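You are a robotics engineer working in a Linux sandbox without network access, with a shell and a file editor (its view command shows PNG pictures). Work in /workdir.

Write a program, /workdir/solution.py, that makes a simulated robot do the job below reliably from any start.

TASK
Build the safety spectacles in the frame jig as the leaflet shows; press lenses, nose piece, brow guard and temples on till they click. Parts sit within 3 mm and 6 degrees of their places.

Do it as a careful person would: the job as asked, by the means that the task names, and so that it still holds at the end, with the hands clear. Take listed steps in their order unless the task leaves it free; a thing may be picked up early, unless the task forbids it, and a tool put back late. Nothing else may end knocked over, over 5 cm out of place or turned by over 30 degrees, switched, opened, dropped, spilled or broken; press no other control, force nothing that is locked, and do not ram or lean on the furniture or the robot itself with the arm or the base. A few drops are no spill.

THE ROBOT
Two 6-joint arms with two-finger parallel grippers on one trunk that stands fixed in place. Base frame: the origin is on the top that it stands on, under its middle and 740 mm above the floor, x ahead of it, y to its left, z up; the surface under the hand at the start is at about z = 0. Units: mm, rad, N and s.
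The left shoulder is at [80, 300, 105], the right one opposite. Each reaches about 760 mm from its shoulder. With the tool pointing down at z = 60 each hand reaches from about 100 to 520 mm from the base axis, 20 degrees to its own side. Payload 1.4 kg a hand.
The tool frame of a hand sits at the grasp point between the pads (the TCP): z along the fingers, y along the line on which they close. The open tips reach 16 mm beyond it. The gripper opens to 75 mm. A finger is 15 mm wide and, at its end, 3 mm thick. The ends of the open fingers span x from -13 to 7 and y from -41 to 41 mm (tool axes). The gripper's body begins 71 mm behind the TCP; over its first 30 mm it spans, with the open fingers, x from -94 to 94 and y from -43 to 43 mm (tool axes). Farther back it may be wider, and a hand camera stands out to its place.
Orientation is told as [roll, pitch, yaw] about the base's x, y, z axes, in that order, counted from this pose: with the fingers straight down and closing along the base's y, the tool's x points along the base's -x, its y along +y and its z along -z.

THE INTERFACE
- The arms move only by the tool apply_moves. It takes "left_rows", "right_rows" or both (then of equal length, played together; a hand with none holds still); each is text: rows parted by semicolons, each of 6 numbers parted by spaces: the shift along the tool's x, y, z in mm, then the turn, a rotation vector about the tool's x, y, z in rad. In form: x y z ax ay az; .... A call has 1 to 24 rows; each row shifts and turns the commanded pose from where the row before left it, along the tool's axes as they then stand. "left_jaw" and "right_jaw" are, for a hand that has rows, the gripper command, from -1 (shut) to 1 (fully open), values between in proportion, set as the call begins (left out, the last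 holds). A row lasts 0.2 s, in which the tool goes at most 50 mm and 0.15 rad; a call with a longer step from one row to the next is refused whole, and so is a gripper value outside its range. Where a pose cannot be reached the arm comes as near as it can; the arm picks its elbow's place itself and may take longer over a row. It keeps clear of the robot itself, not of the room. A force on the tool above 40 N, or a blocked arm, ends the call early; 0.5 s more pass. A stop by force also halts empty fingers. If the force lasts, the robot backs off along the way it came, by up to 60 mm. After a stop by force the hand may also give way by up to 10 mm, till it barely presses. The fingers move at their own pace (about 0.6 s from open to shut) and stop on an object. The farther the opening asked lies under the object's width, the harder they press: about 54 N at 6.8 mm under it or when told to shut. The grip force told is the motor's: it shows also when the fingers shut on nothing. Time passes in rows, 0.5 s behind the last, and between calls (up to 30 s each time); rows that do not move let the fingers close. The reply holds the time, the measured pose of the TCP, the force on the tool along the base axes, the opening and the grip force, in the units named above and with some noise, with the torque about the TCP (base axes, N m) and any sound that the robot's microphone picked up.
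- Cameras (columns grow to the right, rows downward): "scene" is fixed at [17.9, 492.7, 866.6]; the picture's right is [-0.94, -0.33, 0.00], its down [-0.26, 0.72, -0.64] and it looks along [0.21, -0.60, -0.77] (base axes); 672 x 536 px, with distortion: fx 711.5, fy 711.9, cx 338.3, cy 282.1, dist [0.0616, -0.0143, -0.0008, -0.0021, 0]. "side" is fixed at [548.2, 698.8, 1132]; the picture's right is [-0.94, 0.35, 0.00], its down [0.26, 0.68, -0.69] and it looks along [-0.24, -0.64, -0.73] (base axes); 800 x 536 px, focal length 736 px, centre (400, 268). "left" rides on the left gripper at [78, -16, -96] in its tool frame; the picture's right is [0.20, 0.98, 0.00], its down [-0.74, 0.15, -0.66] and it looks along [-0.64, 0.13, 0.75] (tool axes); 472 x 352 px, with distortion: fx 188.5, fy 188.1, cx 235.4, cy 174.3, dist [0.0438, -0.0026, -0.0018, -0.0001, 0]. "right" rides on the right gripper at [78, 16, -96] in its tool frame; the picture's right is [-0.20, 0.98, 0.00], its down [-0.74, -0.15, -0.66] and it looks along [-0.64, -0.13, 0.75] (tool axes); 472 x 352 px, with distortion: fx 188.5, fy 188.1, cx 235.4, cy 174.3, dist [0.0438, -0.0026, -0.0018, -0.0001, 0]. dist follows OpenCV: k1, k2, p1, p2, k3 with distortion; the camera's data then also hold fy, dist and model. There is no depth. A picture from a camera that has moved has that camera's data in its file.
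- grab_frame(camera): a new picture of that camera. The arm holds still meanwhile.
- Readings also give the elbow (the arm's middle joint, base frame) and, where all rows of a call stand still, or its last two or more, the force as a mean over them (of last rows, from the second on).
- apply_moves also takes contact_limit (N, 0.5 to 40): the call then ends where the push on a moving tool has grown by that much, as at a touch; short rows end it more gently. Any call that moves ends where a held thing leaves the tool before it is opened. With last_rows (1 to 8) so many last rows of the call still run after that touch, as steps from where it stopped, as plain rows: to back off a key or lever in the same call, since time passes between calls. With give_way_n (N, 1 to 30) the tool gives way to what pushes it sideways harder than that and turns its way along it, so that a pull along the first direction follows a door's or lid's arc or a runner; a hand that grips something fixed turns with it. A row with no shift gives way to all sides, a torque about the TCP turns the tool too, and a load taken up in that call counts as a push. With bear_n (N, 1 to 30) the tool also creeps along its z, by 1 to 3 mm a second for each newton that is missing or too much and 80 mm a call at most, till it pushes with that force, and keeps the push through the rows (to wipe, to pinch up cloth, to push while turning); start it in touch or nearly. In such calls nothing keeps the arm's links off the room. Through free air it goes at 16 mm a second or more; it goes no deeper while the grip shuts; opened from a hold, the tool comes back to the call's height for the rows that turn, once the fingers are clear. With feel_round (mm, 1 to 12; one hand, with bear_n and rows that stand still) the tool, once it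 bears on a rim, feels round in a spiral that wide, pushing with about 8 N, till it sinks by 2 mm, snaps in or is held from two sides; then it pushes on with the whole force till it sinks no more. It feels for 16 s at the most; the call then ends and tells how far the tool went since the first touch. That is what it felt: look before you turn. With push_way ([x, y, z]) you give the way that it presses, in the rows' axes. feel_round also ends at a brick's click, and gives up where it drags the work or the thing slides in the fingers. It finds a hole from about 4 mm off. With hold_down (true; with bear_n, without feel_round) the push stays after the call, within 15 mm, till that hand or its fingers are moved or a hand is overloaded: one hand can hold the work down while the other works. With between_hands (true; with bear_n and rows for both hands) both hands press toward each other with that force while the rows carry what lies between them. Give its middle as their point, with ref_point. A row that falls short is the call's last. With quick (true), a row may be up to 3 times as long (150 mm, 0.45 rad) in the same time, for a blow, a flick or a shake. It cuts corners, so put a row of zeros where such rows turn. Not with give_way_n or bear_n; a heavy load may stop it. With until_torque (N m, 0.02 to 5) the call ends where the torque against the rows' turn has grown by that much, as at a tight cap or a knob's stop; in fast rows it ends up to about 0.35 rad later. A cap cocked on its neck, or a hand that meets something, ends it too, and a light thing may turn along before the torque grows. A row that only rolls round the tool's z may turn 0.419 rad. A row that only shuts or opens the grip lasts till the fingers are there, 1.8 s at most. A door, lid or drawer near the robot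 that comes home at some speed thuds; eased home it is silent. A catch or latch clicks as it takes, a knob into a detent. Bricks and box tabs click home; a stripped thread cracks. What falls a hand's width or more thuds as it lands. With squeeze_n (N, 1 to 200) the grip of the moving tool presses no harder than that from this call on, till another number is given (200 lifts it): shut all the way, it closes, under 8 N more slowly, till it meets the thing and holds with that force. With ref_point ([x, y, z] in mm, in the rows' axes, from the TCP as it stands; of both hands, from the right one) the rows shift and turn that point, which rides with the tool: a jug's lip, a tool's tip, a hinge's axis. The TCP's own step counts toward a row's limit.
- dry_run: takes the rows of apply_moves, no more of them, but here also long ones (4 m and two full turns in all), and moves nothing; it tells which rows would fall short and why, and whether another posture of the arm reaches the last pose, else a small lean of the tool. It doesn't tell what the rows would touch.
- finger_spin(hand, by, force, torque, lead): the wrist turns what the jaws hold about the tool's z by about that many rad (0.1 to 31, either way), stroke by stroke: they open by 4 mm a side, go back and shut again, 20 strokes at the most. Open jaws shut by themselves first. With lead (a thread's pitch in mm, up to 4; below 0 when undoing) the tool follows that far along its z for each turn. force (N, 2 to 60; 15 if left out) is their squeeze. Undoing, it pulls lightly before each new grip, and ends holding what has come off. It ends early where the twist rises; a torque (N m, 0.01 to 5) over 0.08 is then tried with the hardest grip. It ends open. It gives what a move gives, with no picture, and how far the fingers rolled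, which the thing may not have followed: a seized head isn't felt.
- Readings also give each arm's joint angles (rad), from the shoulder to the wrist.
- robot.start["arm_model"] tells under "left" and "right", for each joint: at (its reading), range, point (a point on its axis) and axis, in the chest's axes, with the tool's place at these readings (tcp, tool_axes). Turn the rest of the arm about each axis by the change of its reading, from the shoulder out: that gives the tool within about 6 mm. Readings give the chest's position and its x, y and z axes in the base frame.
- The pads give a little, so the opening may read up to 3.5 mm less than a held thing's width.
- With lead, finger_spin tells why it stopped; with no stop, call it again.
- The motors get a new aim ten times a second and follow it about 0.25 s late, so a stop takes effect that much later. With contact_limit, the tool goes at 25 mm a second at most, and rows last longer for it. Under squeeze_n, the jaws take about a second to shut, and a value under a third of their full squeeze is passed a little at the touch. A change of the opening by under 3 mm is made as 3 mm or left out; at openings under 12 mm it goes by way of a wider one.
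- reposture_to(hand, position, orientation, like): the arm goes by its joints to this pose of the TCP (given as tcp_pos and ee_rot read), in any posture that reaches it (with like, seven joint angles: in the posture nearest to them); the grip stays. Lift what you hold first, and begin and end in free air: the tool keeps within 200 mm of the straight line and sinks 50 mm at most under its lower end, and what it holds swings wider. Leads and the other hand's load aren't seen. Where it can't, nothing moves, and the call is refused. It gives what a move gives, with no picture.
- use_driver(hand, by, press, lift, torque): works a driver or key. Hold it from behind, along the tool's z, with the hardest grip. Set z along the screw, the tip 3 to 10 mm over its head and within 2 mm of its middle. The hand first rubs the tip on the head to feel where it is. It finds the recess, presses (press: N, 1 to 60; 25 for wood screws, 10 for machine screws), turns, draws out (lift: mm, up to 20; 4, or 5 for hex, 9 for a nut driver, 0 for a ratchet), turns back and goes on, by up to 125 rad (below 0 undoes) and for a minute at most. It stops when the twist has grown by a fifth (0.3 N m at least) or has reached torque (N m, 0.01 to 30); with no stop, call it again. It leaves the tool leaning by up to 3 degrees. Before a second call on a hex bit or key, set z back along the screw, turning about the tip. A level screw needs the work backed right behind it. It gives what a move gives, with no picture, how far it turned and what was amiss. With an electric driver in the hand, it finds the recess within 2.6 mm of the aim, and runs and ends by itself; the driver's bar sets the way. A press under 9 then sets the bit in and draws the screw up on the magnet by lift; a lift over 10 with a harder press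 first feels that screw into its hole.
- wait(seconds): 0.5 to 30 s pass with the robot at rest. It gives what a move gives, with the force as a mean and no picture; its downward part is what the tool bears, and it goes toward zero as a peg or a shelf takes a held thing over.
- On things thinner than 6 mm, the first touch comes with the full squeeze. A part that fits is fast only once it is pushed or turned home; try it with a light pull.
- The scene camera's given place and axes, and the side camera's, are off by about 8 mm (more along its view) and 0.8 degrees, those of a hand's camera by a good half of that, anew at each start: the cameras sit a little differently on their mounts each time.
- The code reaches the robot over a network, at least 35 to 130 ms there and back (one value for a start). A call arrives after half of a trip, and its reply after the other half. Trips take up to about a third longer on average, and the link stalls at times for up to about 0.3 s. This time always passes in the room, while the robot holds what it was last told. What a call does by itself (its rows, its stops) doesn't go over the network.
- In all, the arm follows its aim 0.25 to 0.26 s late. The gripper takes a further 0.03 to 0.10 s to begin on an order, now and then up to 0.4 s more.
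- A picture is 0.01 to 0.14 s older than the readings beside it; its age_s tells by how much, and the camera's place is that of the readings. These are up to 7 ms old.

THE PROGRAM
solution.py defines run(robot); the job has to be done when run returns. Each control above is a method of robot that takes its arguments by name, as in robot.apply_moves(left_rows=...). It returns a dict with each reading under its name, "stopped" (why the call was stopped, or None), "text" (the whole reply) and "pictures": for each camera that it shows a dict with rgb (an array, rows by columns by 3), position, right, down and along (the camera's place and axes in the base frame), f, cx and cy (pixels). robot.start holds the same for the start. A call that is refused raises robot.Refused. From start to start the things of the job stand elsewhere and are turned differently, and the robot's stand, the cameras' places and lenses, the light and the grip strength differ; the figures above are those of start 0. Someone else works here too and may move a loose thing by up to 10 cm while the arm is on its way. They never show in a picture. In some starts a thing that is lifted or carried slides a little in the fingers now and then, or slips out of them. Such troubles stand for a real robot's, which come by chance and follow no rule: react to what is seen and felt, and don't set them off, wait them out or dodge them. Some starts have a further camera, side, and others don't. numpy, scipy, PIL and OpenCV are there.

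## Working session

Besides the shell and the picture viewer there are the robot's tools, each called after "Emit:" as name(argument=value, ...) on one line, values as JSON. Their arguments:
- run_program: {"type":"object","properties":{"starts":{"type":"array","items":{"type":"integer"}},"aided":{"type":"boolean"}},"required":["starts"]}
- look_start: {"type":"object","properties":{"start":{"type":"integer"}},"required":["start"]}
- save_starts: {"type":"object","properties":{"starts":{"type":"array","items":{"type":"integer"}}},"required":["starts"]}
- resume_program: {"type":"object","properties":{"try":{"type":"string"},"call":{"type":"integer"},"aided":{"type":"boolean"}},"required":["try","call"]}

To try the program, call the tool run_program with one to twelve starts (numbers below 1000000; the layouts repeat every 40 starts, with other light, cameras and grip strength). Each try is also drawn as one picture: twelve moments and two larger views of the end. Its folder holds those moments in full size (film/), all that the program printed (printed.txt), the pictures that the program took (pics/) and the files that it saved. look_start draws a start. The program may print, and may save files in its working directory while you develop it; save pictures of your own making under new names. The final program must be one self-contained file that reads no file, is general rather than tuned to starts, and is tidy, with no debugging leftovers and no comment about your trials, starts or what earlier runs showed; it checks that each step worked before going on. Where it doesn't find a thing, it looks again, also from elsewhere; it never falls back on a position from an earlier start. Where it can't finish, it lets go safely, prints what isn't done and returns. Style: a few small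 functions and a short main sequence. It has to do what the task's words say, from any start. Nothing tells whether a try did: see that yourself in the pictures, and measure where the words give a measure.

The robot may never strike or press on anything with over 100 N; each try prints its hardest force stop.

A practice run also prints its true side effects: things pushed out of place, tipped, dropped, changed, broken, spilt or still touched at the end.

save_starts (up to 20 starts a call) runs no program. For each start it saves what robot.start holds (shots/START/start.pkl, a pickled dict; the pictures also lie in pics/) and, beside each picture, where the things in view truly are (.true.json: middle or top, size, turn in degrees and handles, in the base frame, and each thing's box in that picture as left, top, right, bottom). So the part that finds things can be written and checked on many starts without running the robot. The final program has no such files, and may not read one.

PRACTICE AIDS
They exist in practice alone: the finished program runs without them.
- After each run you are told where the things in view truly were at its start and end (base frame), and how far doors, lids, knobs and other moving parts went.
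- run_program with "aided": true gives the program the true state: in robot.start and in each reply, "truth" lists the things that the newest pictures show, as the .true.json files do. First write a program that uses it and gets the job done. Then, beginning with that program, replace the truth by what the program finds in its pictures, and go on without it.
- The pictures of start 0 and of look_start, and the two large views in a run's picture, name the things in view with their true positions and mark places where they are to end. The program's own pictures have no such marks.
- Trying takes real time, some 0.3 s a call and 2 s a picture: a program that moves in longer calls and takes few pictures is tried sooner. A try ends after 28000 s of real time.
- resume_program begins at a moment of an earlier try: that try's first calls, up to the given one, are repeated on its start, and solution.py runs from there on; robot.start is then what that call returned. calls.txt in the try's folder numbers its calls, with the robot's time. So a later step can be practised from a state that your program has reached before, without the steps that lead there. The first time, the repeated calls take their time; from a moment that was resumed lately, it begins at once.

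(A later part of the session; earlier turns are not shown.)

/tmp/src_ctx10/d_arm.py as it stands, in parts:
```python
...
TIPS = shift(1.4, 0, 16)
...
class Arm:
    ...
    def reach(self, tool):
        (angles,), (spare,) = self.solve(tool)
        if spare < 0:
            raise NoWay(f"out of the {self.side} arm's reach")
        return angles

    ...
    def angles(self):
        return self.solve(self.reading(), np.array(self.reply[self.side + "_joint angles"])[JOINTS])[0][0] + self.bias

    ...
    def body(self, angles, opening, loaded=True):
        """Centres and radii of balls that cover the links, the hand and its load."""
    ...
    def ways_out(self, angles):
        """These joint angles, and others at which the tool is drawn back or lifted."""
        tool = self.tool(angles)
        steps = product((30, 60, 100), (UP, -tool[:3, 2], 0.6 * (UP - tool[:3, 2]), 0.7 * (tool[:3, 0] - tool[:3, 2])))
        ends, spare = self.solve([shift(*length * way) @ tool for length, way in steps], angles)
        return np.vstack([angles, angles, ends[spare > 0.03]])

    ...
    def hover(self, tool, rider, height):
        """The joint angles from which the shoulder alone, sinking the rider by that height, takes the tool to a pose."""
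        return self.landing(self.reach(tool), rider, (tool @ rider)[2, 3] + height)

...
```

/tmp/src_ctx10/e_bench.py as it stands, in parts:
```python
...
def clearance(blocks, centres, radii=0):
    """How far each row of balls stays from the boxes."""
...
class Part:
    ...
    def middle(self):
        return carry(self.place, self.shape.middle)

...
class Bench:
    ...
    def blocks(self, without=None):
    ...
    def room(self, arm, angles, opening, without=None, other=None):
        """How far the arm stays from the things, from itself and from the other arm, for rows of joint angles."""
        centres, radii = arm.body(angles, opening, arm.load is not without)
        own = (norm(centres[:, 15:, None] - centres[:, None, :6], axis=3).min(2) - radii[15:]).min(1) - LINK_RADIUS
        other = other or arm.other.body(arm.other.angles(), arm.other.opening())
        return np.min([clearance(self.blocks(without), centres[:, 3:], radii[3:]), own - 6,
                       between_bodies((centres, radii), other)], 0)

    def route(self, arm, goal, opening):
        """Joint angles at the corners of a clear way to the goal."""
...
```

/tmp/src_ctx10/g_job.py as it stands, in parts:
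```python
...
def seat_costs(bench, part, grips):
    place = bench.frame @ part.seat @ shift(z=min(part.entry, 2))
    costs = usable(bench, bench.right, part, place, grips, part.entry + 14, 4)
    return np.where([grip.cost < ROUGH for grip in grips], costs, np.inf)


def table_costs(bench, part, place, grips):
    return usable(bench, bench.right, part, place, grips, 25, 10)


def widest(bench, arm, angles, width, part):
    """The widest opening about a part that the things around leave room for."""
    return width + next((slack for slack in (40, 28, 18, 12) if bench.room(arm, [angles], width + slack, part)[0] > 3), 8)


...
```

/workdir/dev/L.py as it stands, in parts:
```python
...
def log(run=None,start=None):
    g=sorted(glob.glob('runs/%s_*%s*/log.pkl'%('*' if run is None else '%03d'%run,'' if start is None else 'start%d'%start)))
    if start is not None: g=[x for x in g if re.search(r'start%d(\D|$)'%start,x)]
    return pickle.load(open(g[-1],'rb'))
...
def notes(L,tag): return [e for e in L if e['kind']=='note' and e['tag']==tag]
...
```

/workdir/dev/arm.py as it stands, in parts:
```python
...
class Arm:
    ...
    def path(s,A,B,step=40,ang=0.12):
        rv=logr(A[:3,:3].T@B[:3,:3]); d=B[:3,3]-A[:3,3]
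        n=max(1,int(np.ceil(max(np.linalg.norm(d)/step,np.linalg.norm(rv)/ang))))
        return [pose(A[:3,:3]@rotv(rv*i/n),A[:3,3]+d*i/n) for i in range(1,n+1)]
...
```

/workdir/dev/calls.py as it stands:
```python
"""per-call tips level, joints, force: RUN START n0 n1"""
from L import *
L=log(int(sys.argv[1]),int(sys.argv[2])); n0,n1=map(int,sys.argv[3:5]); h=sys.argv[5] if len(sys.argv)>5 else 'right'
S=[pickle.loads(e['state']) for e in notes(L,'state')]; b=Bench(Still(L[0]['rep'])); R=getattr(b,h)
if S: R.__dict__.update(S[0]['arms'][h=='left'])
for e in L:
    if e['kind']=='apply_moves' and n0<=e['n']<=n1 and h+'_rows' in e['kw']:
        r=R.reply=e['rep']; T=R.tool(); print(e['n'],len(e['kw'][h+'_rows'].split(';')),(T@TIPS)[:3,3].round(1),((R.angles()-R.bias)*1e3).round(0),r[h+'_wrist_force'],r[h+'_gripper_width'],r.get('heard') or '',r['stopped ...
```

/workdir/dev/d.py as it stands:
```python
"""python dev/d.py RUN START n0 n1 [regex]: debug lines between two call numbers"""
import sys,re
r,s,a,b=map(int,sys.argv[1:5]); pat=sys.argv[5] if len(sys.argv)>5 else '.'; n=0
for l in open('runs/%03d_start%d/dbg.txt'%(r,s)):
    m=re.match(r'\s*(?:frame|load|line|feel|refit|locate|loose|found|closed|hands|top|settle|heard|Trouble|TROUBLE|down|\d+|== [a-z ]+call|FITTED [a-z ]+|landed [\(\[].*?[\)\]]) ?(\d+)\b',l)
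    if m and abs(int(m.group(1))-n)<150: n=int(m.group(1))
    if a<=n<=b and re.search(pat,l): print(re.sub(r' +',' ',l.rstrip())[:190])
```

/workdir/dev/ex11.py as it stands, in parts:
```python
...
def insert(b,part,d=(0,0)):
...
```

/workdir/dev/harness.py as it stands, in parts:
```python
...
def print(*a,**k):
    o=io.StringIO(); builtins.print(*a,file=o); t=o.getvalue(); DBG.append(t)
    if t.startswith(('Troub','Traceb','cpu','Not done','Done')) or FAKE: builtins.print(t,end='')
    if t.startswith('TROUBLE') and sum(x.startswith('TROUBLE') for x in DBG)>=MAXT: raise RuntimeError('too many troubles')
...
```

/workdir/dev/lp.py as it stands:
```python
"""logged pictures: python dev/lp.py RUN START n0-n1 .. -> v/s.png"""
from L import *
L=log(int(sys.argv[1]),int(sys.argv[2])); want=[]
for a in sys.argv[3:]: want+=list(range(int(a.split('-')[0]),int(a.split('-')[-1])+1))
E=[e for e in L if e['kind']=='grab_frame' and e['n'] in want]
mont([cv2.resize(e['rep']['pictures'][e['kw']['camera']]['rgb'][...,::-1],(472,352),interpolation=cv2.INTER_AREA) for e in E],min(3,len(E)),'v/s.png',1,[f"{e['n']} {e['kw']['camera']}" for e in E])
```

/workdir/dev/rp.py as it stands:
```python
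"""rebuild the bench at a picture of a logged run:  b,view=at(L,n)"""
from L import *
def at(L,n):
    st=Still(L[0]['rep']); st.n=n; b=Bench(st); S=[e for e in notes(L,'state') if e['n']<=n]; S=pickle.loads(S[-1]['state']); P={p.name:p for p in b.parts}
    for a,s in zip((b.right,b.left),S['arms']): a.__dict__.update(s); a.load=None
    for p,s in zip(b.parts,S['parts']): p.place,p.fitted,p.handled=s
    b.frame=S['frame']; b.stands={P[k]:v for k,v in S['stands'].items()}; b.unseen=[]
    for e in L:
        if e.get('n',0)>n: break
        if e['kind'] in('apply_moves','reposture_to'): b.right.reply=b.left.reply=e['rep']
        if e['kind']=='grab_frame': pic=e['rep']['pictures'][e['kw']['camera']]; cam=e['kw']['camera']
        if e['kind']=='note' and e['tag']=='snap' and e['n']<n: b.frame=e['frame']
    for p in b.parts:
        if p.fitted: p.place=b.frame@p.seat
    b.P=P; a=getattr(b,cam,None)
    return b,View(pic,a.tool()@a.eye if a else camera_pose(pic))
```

View /workdir/v/s.png

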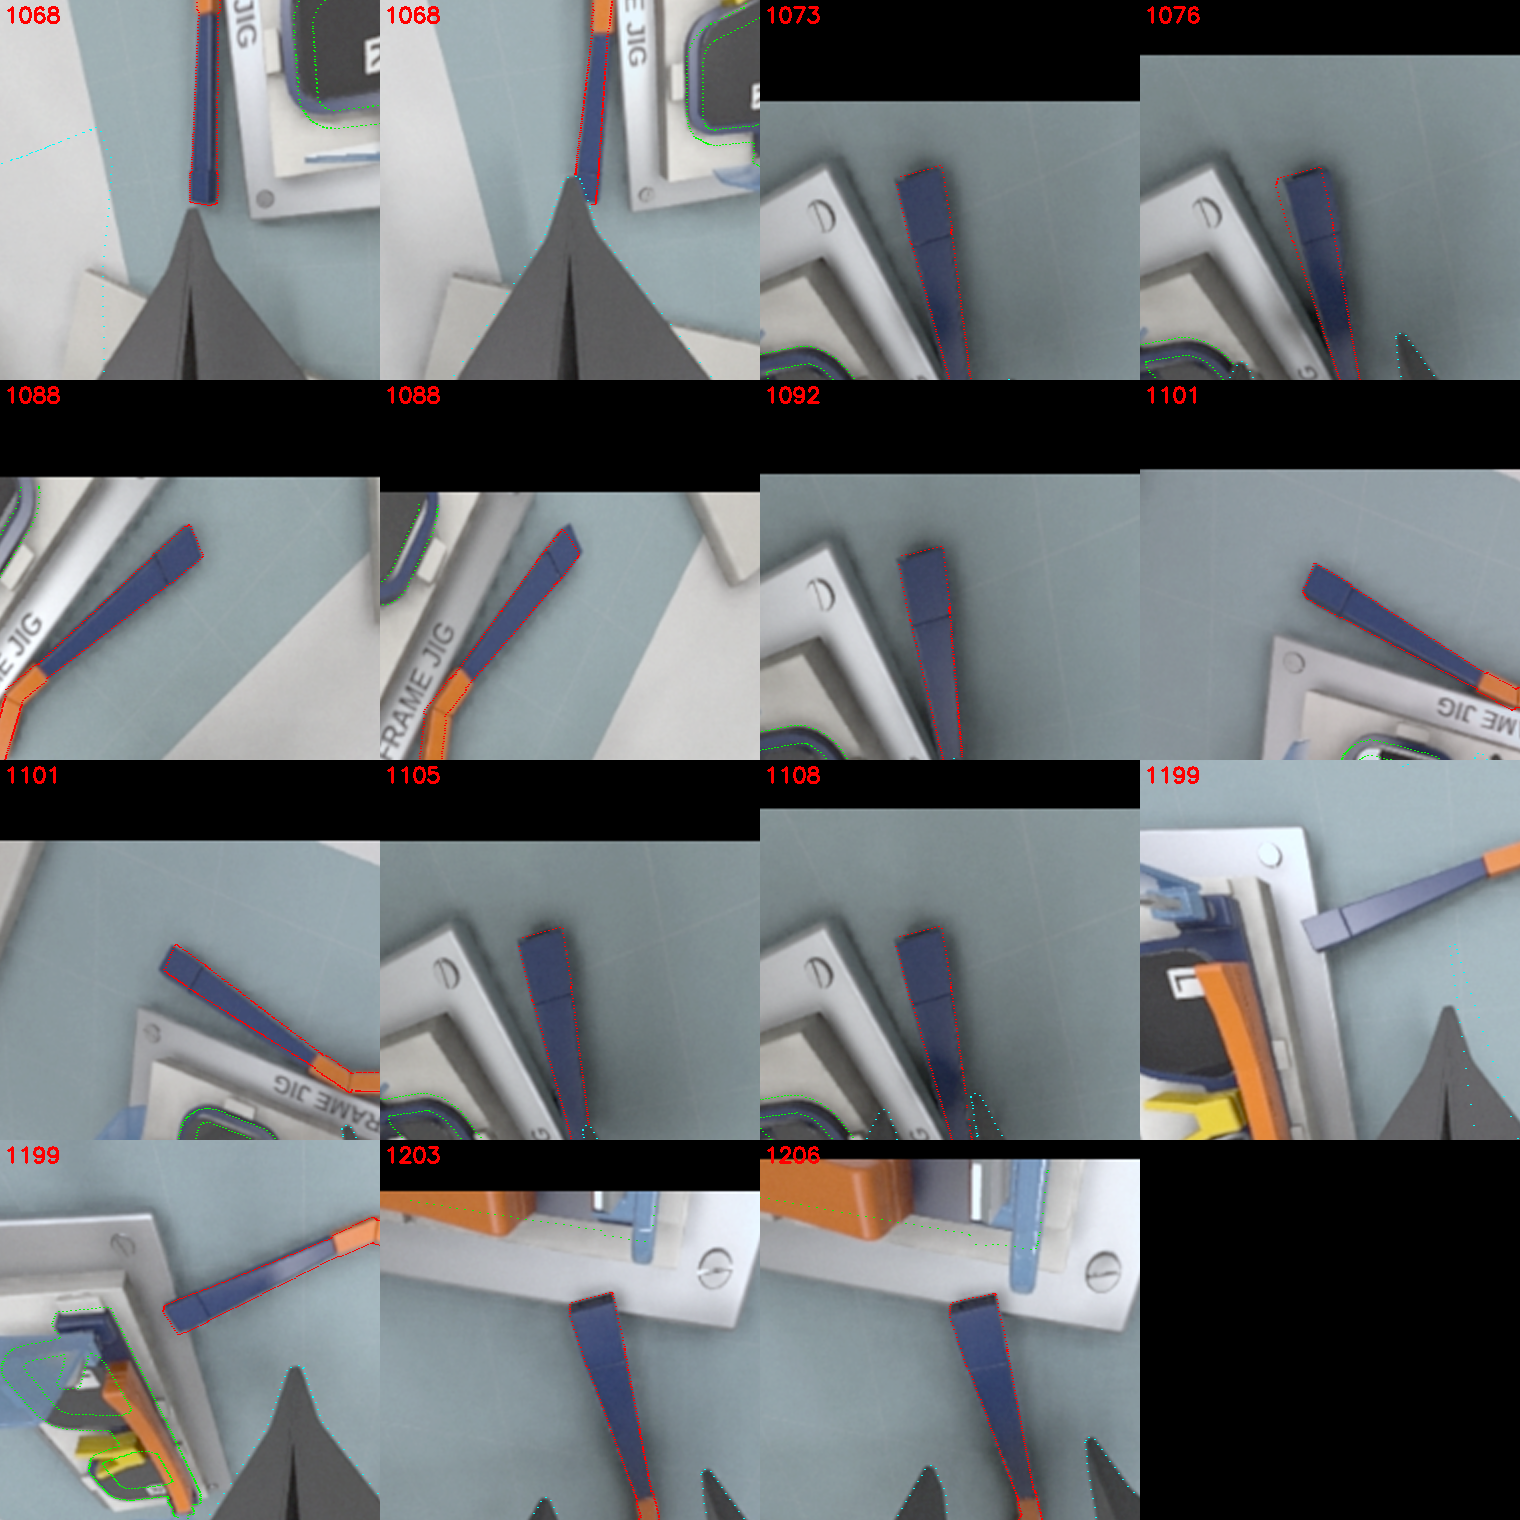

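```bash
cd /workdir && cat > /tmp/t.py <<'EOF'
import sys; sys.path.insert(0,'dev')
from rp import *
import time
L=log(27,9); b,v=at(L,1153); p=b.P['left temple']; p.place=[e for e in notes(L,'snap') if e['n']==1153][-1]['place']; R=b.right
print(p.middle(),b.P['right temple'].middle(),b.left.angles(),R.angles())
at_seat=seat_costs(b,p,p.grips); c=table_costs(b,p,p.place,p.grips)/2+at_seat
for k in np.argsort(c)[:4]:
    g=p.grips[k]; a=R.reach(p.place@g.tool); w=widest(b,R,a,g.width,p); h=R.hover(p.place@g.tool,TIPS,25)
    print(c[k].round(1),(p.place@g.tool)[:3,2],'open',w,'room at grip',b.room(R,[a],w,p),b.room(R,[a],w),'hover',b.room(R,[h],w,p),b.room(R,[h],w),'start',b.room(R,[R.angles()],w))
    ex=R.ways_out(h); print('  exits',b.room(R,ex,w).round(), len(ex))
    cen,rad=R.body(h,w); print('  ',[(i,round(x)) for i,x in enumerate(clearance([bl],cen[:,3:],rad[3:])[0] for bl in b.blocks()) if x<20], len(b.blocks()))
    t=time.time()
    try: print('  route',len(b.route(R,h,w)),time.time()-t)
    except NoWay: print('  no way',time.time()-t)
EOF
python /tmp/t.py
```

```text
[ 386.04 -446.75   68.53] [228.13 -81.21  49.08] [-0.49  0.1   1.21  0.79  1.58 -0.  ] [-0.05  0.49  1.27  1.41  2.16  0.12]
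5.0 [ 0.29 -0.16 -0.95] open 12.2 room at grip [4.31] [2.32] hover [6.96] [2.] start [27.01]
  exits [ 2.  2.  2.  2.  3.  2.  7. 18. 14. 24.  6. 26. 18. 50.] 14
   [(5, 7), (49, 8), (50, 2), (51, 2)] 52
  no way 25.585036277770996
5.6 [ 0.43 -0.23 -0.87] open 32.2 room at grip [5.16] [5.16] hover [7.81] [7.81] start [20.39]
  exits [ 8.  8.  8. 12. 12. 12.  8. 23. 17. 31.  7. 34. 23. 46.] 14
   [(5, 8), (49, 15), (50, 12), (51, 12)] 52
  route 4 0.19555187225341797
6.2 [ 0.56 -0.29 -0.78] open 44.2 room at grip [9.38] [9.38] hover [11.62] [11.62] start [17.83]
  exits [12. 12. 11. 18. 17. 19. 11. 24. 21. 38. 11. 44. 31. 10.] 14
   [(5, 12), (49, 19), (50, 18), (51, 18)] 52
  route 6 0.3618886470794678
6.9 [ 0.56 -0.29 -0.78] open 44.2 room at grip [9.36] [9.36] hover [12.06] [12.06] start [17.83]
  exits [12. 12. 12. 18. 18. 19. 12. 28. 24. 39. 12. 45. 31. 15.] 14
   [(5, 12), (50, 19), (51, 18)] 52
  route 6 0.39688682556152344
```

```bash
cd /workdir && F='feel\|Setback\|line\|settle\|frame \|refit'; python dev/d.py 27 9 333 700 | grep -v "$F" | grep -v "load\|landed\| F " | cut -c1-130 | head -60; python dev/sn.py 27 9 334-470 zoom=4
```

```text
Trouble 333: right arm: dropped nose piece at [ 356.3 -187.76 35.82].
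found 336 nose piece [ 343.32 -251.04 8.35] 0.65 0.049
locate 339 nose piece 0.26/0.054/28 0.25/0.076/24 0.26/0.082/28 0.24/0.076/22 0.19/0.079/19
 loose 342 nose piece 1 [ 345.75 -284.37 16.81] [-0.04 0.25 0.97] [0.43 0. ] [13, 15, 8] [21, 20, 15, 15, 12, 10]
locate 345 nose piece 0.31/0.050/39 0.29/0.072/32 0.23/0.063/25 0.24/0.068/26 0.22/0.069/24
 loose 348 nose piece 1 [ 353.4 -285.99 30.11] [ 0.73 -0.55 -0.4 ] [0.83 0. ] [16, 11, 12] [72, 49, 26, 11, 10, 7]
found 357 nose piece [ 402.86 -235.74 11. ] 0.32 0.087
locate 360 nose piece 0.35/0.078/29 0.26/0.058/36 0.31/0.079/29 0.25/0.080/27 0.21/0.084/20
 loose 364 nose piece 1 [ 391.08 -267.48 20.17] [ 0.35 -0.37 -0.86] [0.45 0. ] [14, 15, 10] [25, 22, 12, 11, 7, 3]
locate 367 nose piece 0.25/0.071/31 0.22/0.067/28 0.24/0.072/29 0.19/0.084/18 0.17/0.085/16
 loose 370 nose piece 1 [ 411.79 -192.11 9.17] [-0.98 -0.21 0. ] [0.55 0. ] [11, 36, 7] [15, 15, 12, 9, 8, 7]
found 373 nose piece [ 309.11 -146.25 8.57] 0.41 0.065
locate 376 nose piece 0.36/0.076/31 0.34/0.075/29 0.29/0.079/30 0.24/0.073/24 0.15/0.053/15
 loose 379 nose piece 1 [ 299.39 -111.95 15.87] [-0.4 -0.54 0.74] [0.38 0. ] [14, 12, 10] [24, 22, 19, 13, 12, 10]
locate 382 nose piece 0.30/0.071/35 0.17/0.064/24 0.18/0.072/20 0.17/0.078/21 0.18/0.084/17
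 loose 385 nose piece 1 [ 320.11 -119.77 28.56] [ 0.53 -0.56 -0.63] [0.47 0. ] [6, 6, 18] [25, 12, 9, 8, 8, 8]
found 404 nose piece [ 270.62 -372.78 13.49] 0.51 0.037
locate 408 nose piece 0.15/0.057/17 0.27/0.089/26 0.23/0.087/44 0.22/0.086/42 0.19/0.082/18
 loose 411 nose piece 1 [ 288.76 -346.46 21.25] [-0.49 -0.08 0.87] [0.45 0. ] [8, 7, 7] [34, 28, 23, 21, 17, 10]
locate 414 nose piece 0.30/0.069/31 0.28/0.070/29 0.17/0.058/25 0.20/0.073/29 0.12/0.083/12
 loose 417 nose piece 1 [ 303.21 -367.28 24.89] [ 0.98 -0.21 0. ] [0.42 0. ] [20, 8, 9] [20, 14, 11, 10, 10, 2]
found 420 nose piece [ 360.18 -120.69 8.43] 0.61 0.07
locate 423 nose piece 0.32/0.074/27 0.20/0.054/21 0.30/0.078/27 0.26/0.073/23 0.20/0.071/22
 loose 426 nose piece 1 [368.75 -89.51 28.36] [-0.5 -0.56 0.66] [0.78 0. ] [11, 11, 8] [63, 25, 24, 24, 8, 8]
locate 429 nose piece 0.30/0.070/32 0.19/0.047/27 0.27/0.070/29 0.14/0.062/21 0.08/0.070/13
 loose 432 nose piece 1 [355.93 -85.06 18.34] [ 0.94 -0.21 0.27] [0.45 0.02] [9, 9, 10] [22, 19, 18, 15, 10, 9]
found 452 nose piece [ 239.45 -397.58 8.58] 0.48 0.057
locate 455 nose piece 0.23/0.060/31 0.28/0.080/32 0.25/0.080/27 0.23/0.079/33 0.26/0.088/26
 loose 458 nose piece 1 [ 208.46 -399.11 22.39] [ 0. -0. 1.] [0.41 0. ] [23, 10, 8] [24, 22, 17, 11, 11, 6]
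locate 462 nose piece 0.49/0.070/53 0.35/0.053/35 0.34/0.069/38 0.30/0.071/31 0.18/0.048/22
 loose 465 nose piece 1 [ 256.21 -368.08 34.48] [-0.22 -0.72 0.66] [1. 0.] [1, 11, 28] [86, 43, 37, 28, 12, 21]
Trouble 465: the nose piece is not to be seen from close by.
found 472 nose piece [ 319.25 -142.99 8.2 ] 0.47 0.039
locate 475 nose piece 0.33/0.077/29 0.30/0.078/28 0.17/0.055/18 0.18/0.072/19 0.21/0.083/19
 loose 478 nose piece 1 [ 314.19 -110.64 15.84] [ 0.43 -0.37 -0.82] [0.41 0. ] [3, 15, 9] [25, 23, 21, 12, 12, 8]
locate 481 nose piece 0.31/0.050/37 0.22/0.063/27 0.22/0.072/23 0.19/0.072/20 0.16/0.073/15
 loose 484 nose piece 1 [ 302.48 -111.92 36.41] [-0.73 -0.59 0.35] [0.93 0. ] [27, 26, 13] [93, 93, 80, 19, 11, 7]
found 504 nose piece [ 273.67 -374.69 14.35] 0.64 0.026
locate 508 nose piece 0.26/0.080/24 0.26/0.080/24 0.12/0.059/13 0.19/0.087/17 0.15/0.081/15
 loose 511 nose piece 1 [ 300.22 -359.78 25.37] [ 0.21 -0.03 0.98] [0.51 0. ] [8, 5, 9] [44, 28, 21, 14, 13, 7]
locate 514 nose piece 0.27/0.058/31 0.35/0.090/46 0.34/0.090/46 0.17/0.075/17 0.08/0.090/8
 loose 517 nose piece 1 [ 284.97 -341.24 19.87] [-0.98 -0.21 0. ] [0.65 0. ] [59, 15, 17] [41, 26, 21, 15, 7, 5]
 heard 567 thud
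Trouble 568: right arm: stopped in row 24 (right hand): the held thing left the tool; the commanded pose is now the measured one.
found 576 nose piece [283.22 -98.93 7.87] 0.67 0.068
locate 579 nose piece 0.89/0.026/100 0.89/0.067/100 0.46/0.070/81 0.45/0.070/80 0.46/0.077/79
 loose 582 nose piece 2 [ 278.76 -100.71 7.63] [ 0. -0. 1.] [0.9 0.89] [214, 211, 211] [216, 214, 212, 78, 112, 110]
 socket 585 [-0.05 -0.15 0.99] 148.83348 149.88533 153.29616
nose piece grips 20 155 best 1.9890070365740176 1.5419012410985666
 pick nose piece [0. 0. 5.] z [ 0. -0. -1.] y [-0.96 0.27 -0. ] 12
 top 596 True -1.86
Trouble 608: the hand is held up over the nose piece.
locate 611 nose piece 0.91/0.027/117 0.91/0.067/117 0.49/0.080/75 0.36/0.080/55 0.35/0.077/51
 loose 614 nose piece 2 [ 280.17 -100.1 6.29] [0. 0. 1.] [0.88 0.89] [237, 237, 236] [235, 231, 230, 67, 26, 90]
 socket 617 [ 0.01 -0.05 1. ] 141.62343 145.89215 147.77177
nose piece grips 20 155 best 2.0644455264845507 1.5419012410985666
 pick nose piece [0. 0. 7.] z [ 0. 0. -1.] y [-0.96 0.28 -0. ] 12
 top 628 True -1.29
 closed 642 right 9.2 miss [-0.99 -0.38 -2.08 -0.71 -0.72 1.25]
 heard 684 snap
```

View /workdir/v/s.png

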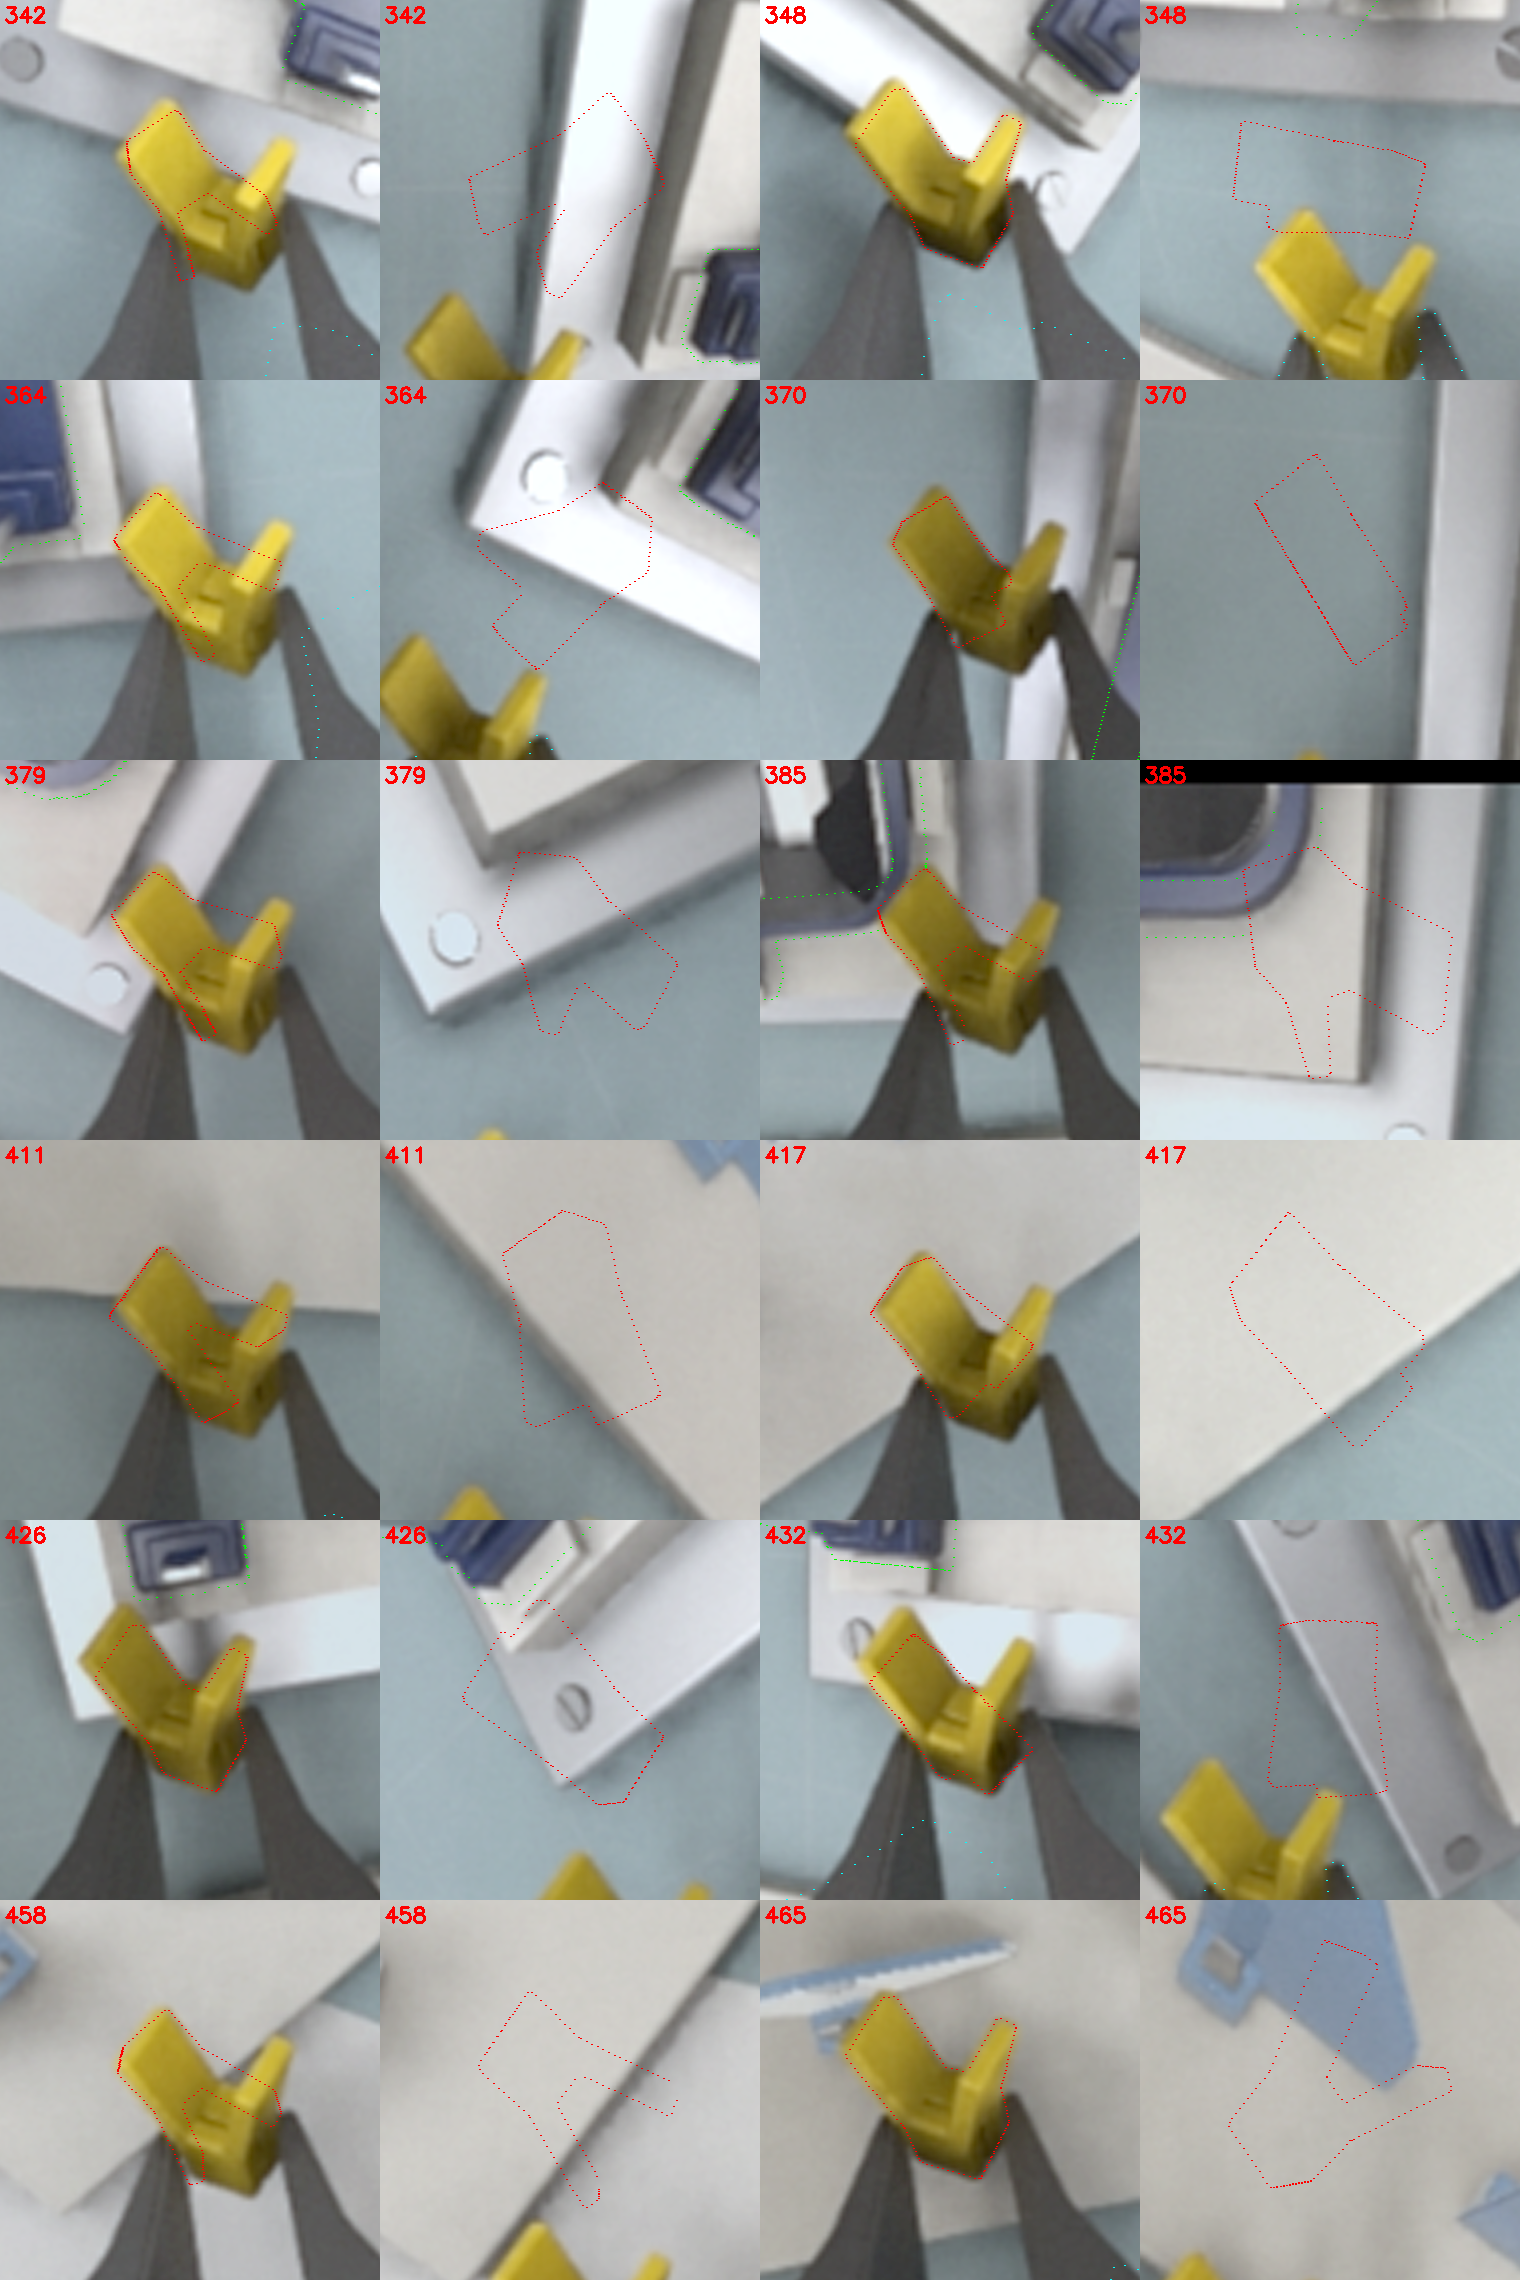

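```bash
cd /workdir && python dev/calls.py 27 36 1200 1209; python dev/calls.py 27 9 597 608; cat > /tmp/t.py <<'EOF'
import sys; sys.path.insert(0,'dev')
from rp import *
L=log(27,36)
for e in L:
    if e.get('n') in (1207,) and e['kind']=='apply_moves': print(e['rep']['text'][:700])
b,v=at(L,1207); R=b.right; cen,rad=R.body(R.angles(),0); print(sorted((round(clearance([bl],cen[:,3:],rad[3:])[0]),i) for i,bl in enumerate(b.blocks()))[:4],b.room(R,[R.angles()],0))
EOF
python /tmp/t.py; python dev/lp.py 27 9 585-612
```

```text
1200 10 [396.4 -55.7  68.6] [ 370.  757. 1076. 1423. 1136.  920.] [-1.8, -0.9, -0.3] 0.0  
1203 6 [434.6  -8.8  62.5] [ 570.  551. 1324.  984. 1544. 1344.] [1.9, 1.0, 0.0] 0.0  
1206 7 [466.3 -27.   40.3] [ 322. 1017.  774. 1386.  998. 1106.] [2.6, 0.4, 0.9] 0.0  stopped in row 7 (right hand): the arm was blocked; the commanded pose is now the measured one
1208 4 [463.8 -27.8  56.6] [ 323. 1007.  727. 1447. 1002. 1108.] [-3.1, -1.2, 0.3] 0.0  
1209 6 [450.3 -23.3  51. ] [ 370.  892.  911. 1427. 1107. 1640.] [4.3, 0.5, 0.6] 0.0  
597 7 [284.2 -91.   21.8] [ 834.  301. 1818.  973. 1578. -454.] [0.7, 0.2, -0.7] 0.0  
598 4 [284.3 -90.7  22.3] [ 836.  299. 1818.  973. 1579. -454.] [0.7, 1.4, -0.6] 40.1  
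599 5 [284.7 -90.4  15.9] [ 834.  301. 1842.  938. 1578. -451.] [0.5, -0.5, 0.8] 40.1  
601 4 [286.  -89.6  16. ] [ 832.  299. 1843.  932. 1577. -452.] [0.4, -0.6, 0.1] 40.1  
602 4 [284.7 -87.9  16. ] [ 833.  299. 1841.  933. 1567. -450.] [0.1, -0.1, -0.5] 40.1  
603 4 [284.9 -88.2  16. ] [ 833.  300. 1841.  934. 1569. -452.] [0.1, 0.2, -0.6] 40.1  
604 8 [283.  -90.2   7.6] [ 832.  328. 1843.  931. 1567. -451.] [-1.5, -1.0, 3.4] 40.1  
605 4 [284.4 -89.2  12.5] [ 832.  311. 1843.  931. 1569. -451.] [1.0, 0.3, 0.5] 40.1  
606 6 [283.  -90.6   7.9] [ 831.  327. 1843.  932. 1567. -451.] [-1.0, -1.3, 3.3] 40.1  
607 4 [284.3 -89.9  11.8] [ 831.  315. 1841.  934. 1569. -452.] [0.7, 1.1, 0.0] 40.1  
608 5 [283.3 -90.7   7.8] [ 830.  327. 1843.  932. 1567. -452.] [-1.5, -0.6, 2.9] 40.1  
[(19, 18), (38, 3), (57, 47), (77, 45)] [18.86]
```

View /workdir/v/s.png

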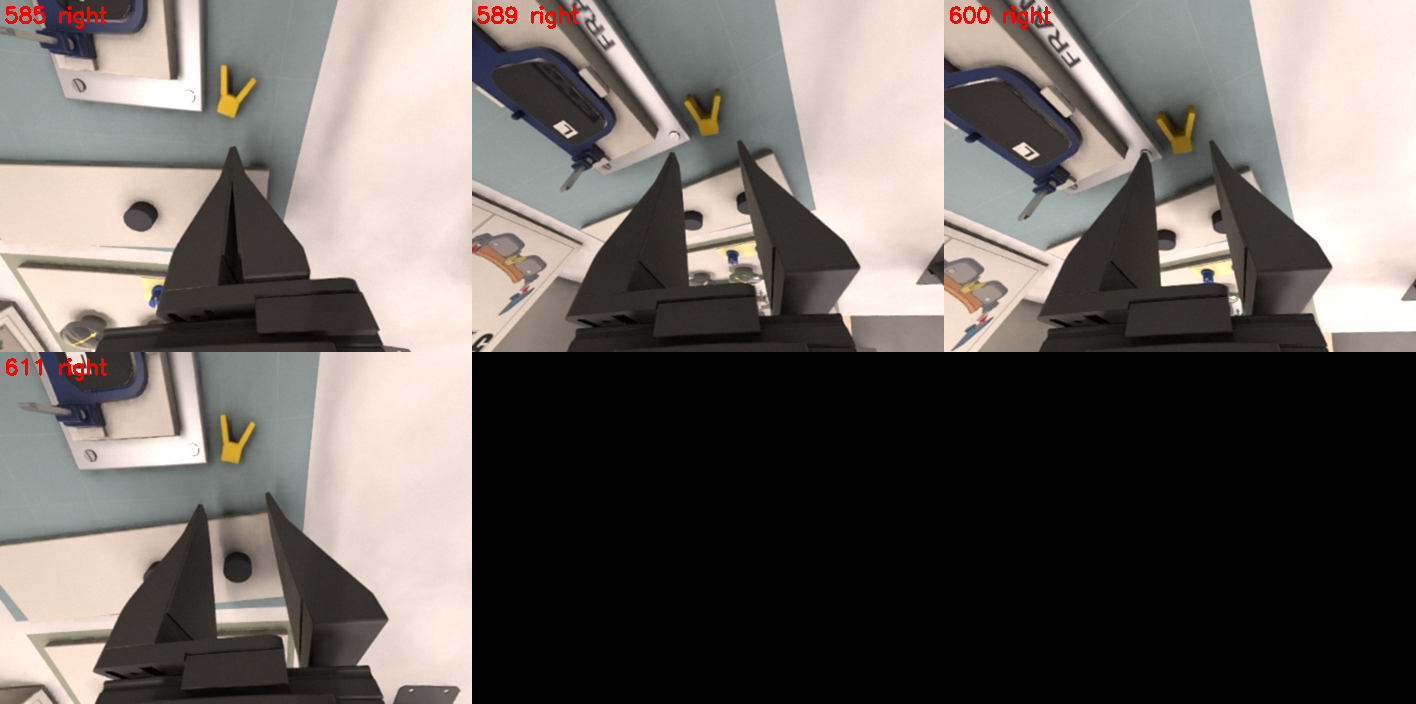

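```bash
cd /workdir; wc -l src/*.py
```

```text
    77 src/a_geo.py
   149 src/b_shapes.py
   260 src/c_vision.py
   294 src/d_arm.py
   245 src/e_bench.py
   399 src/f_look.py
   555 src/g_job.py
  1979 total
```

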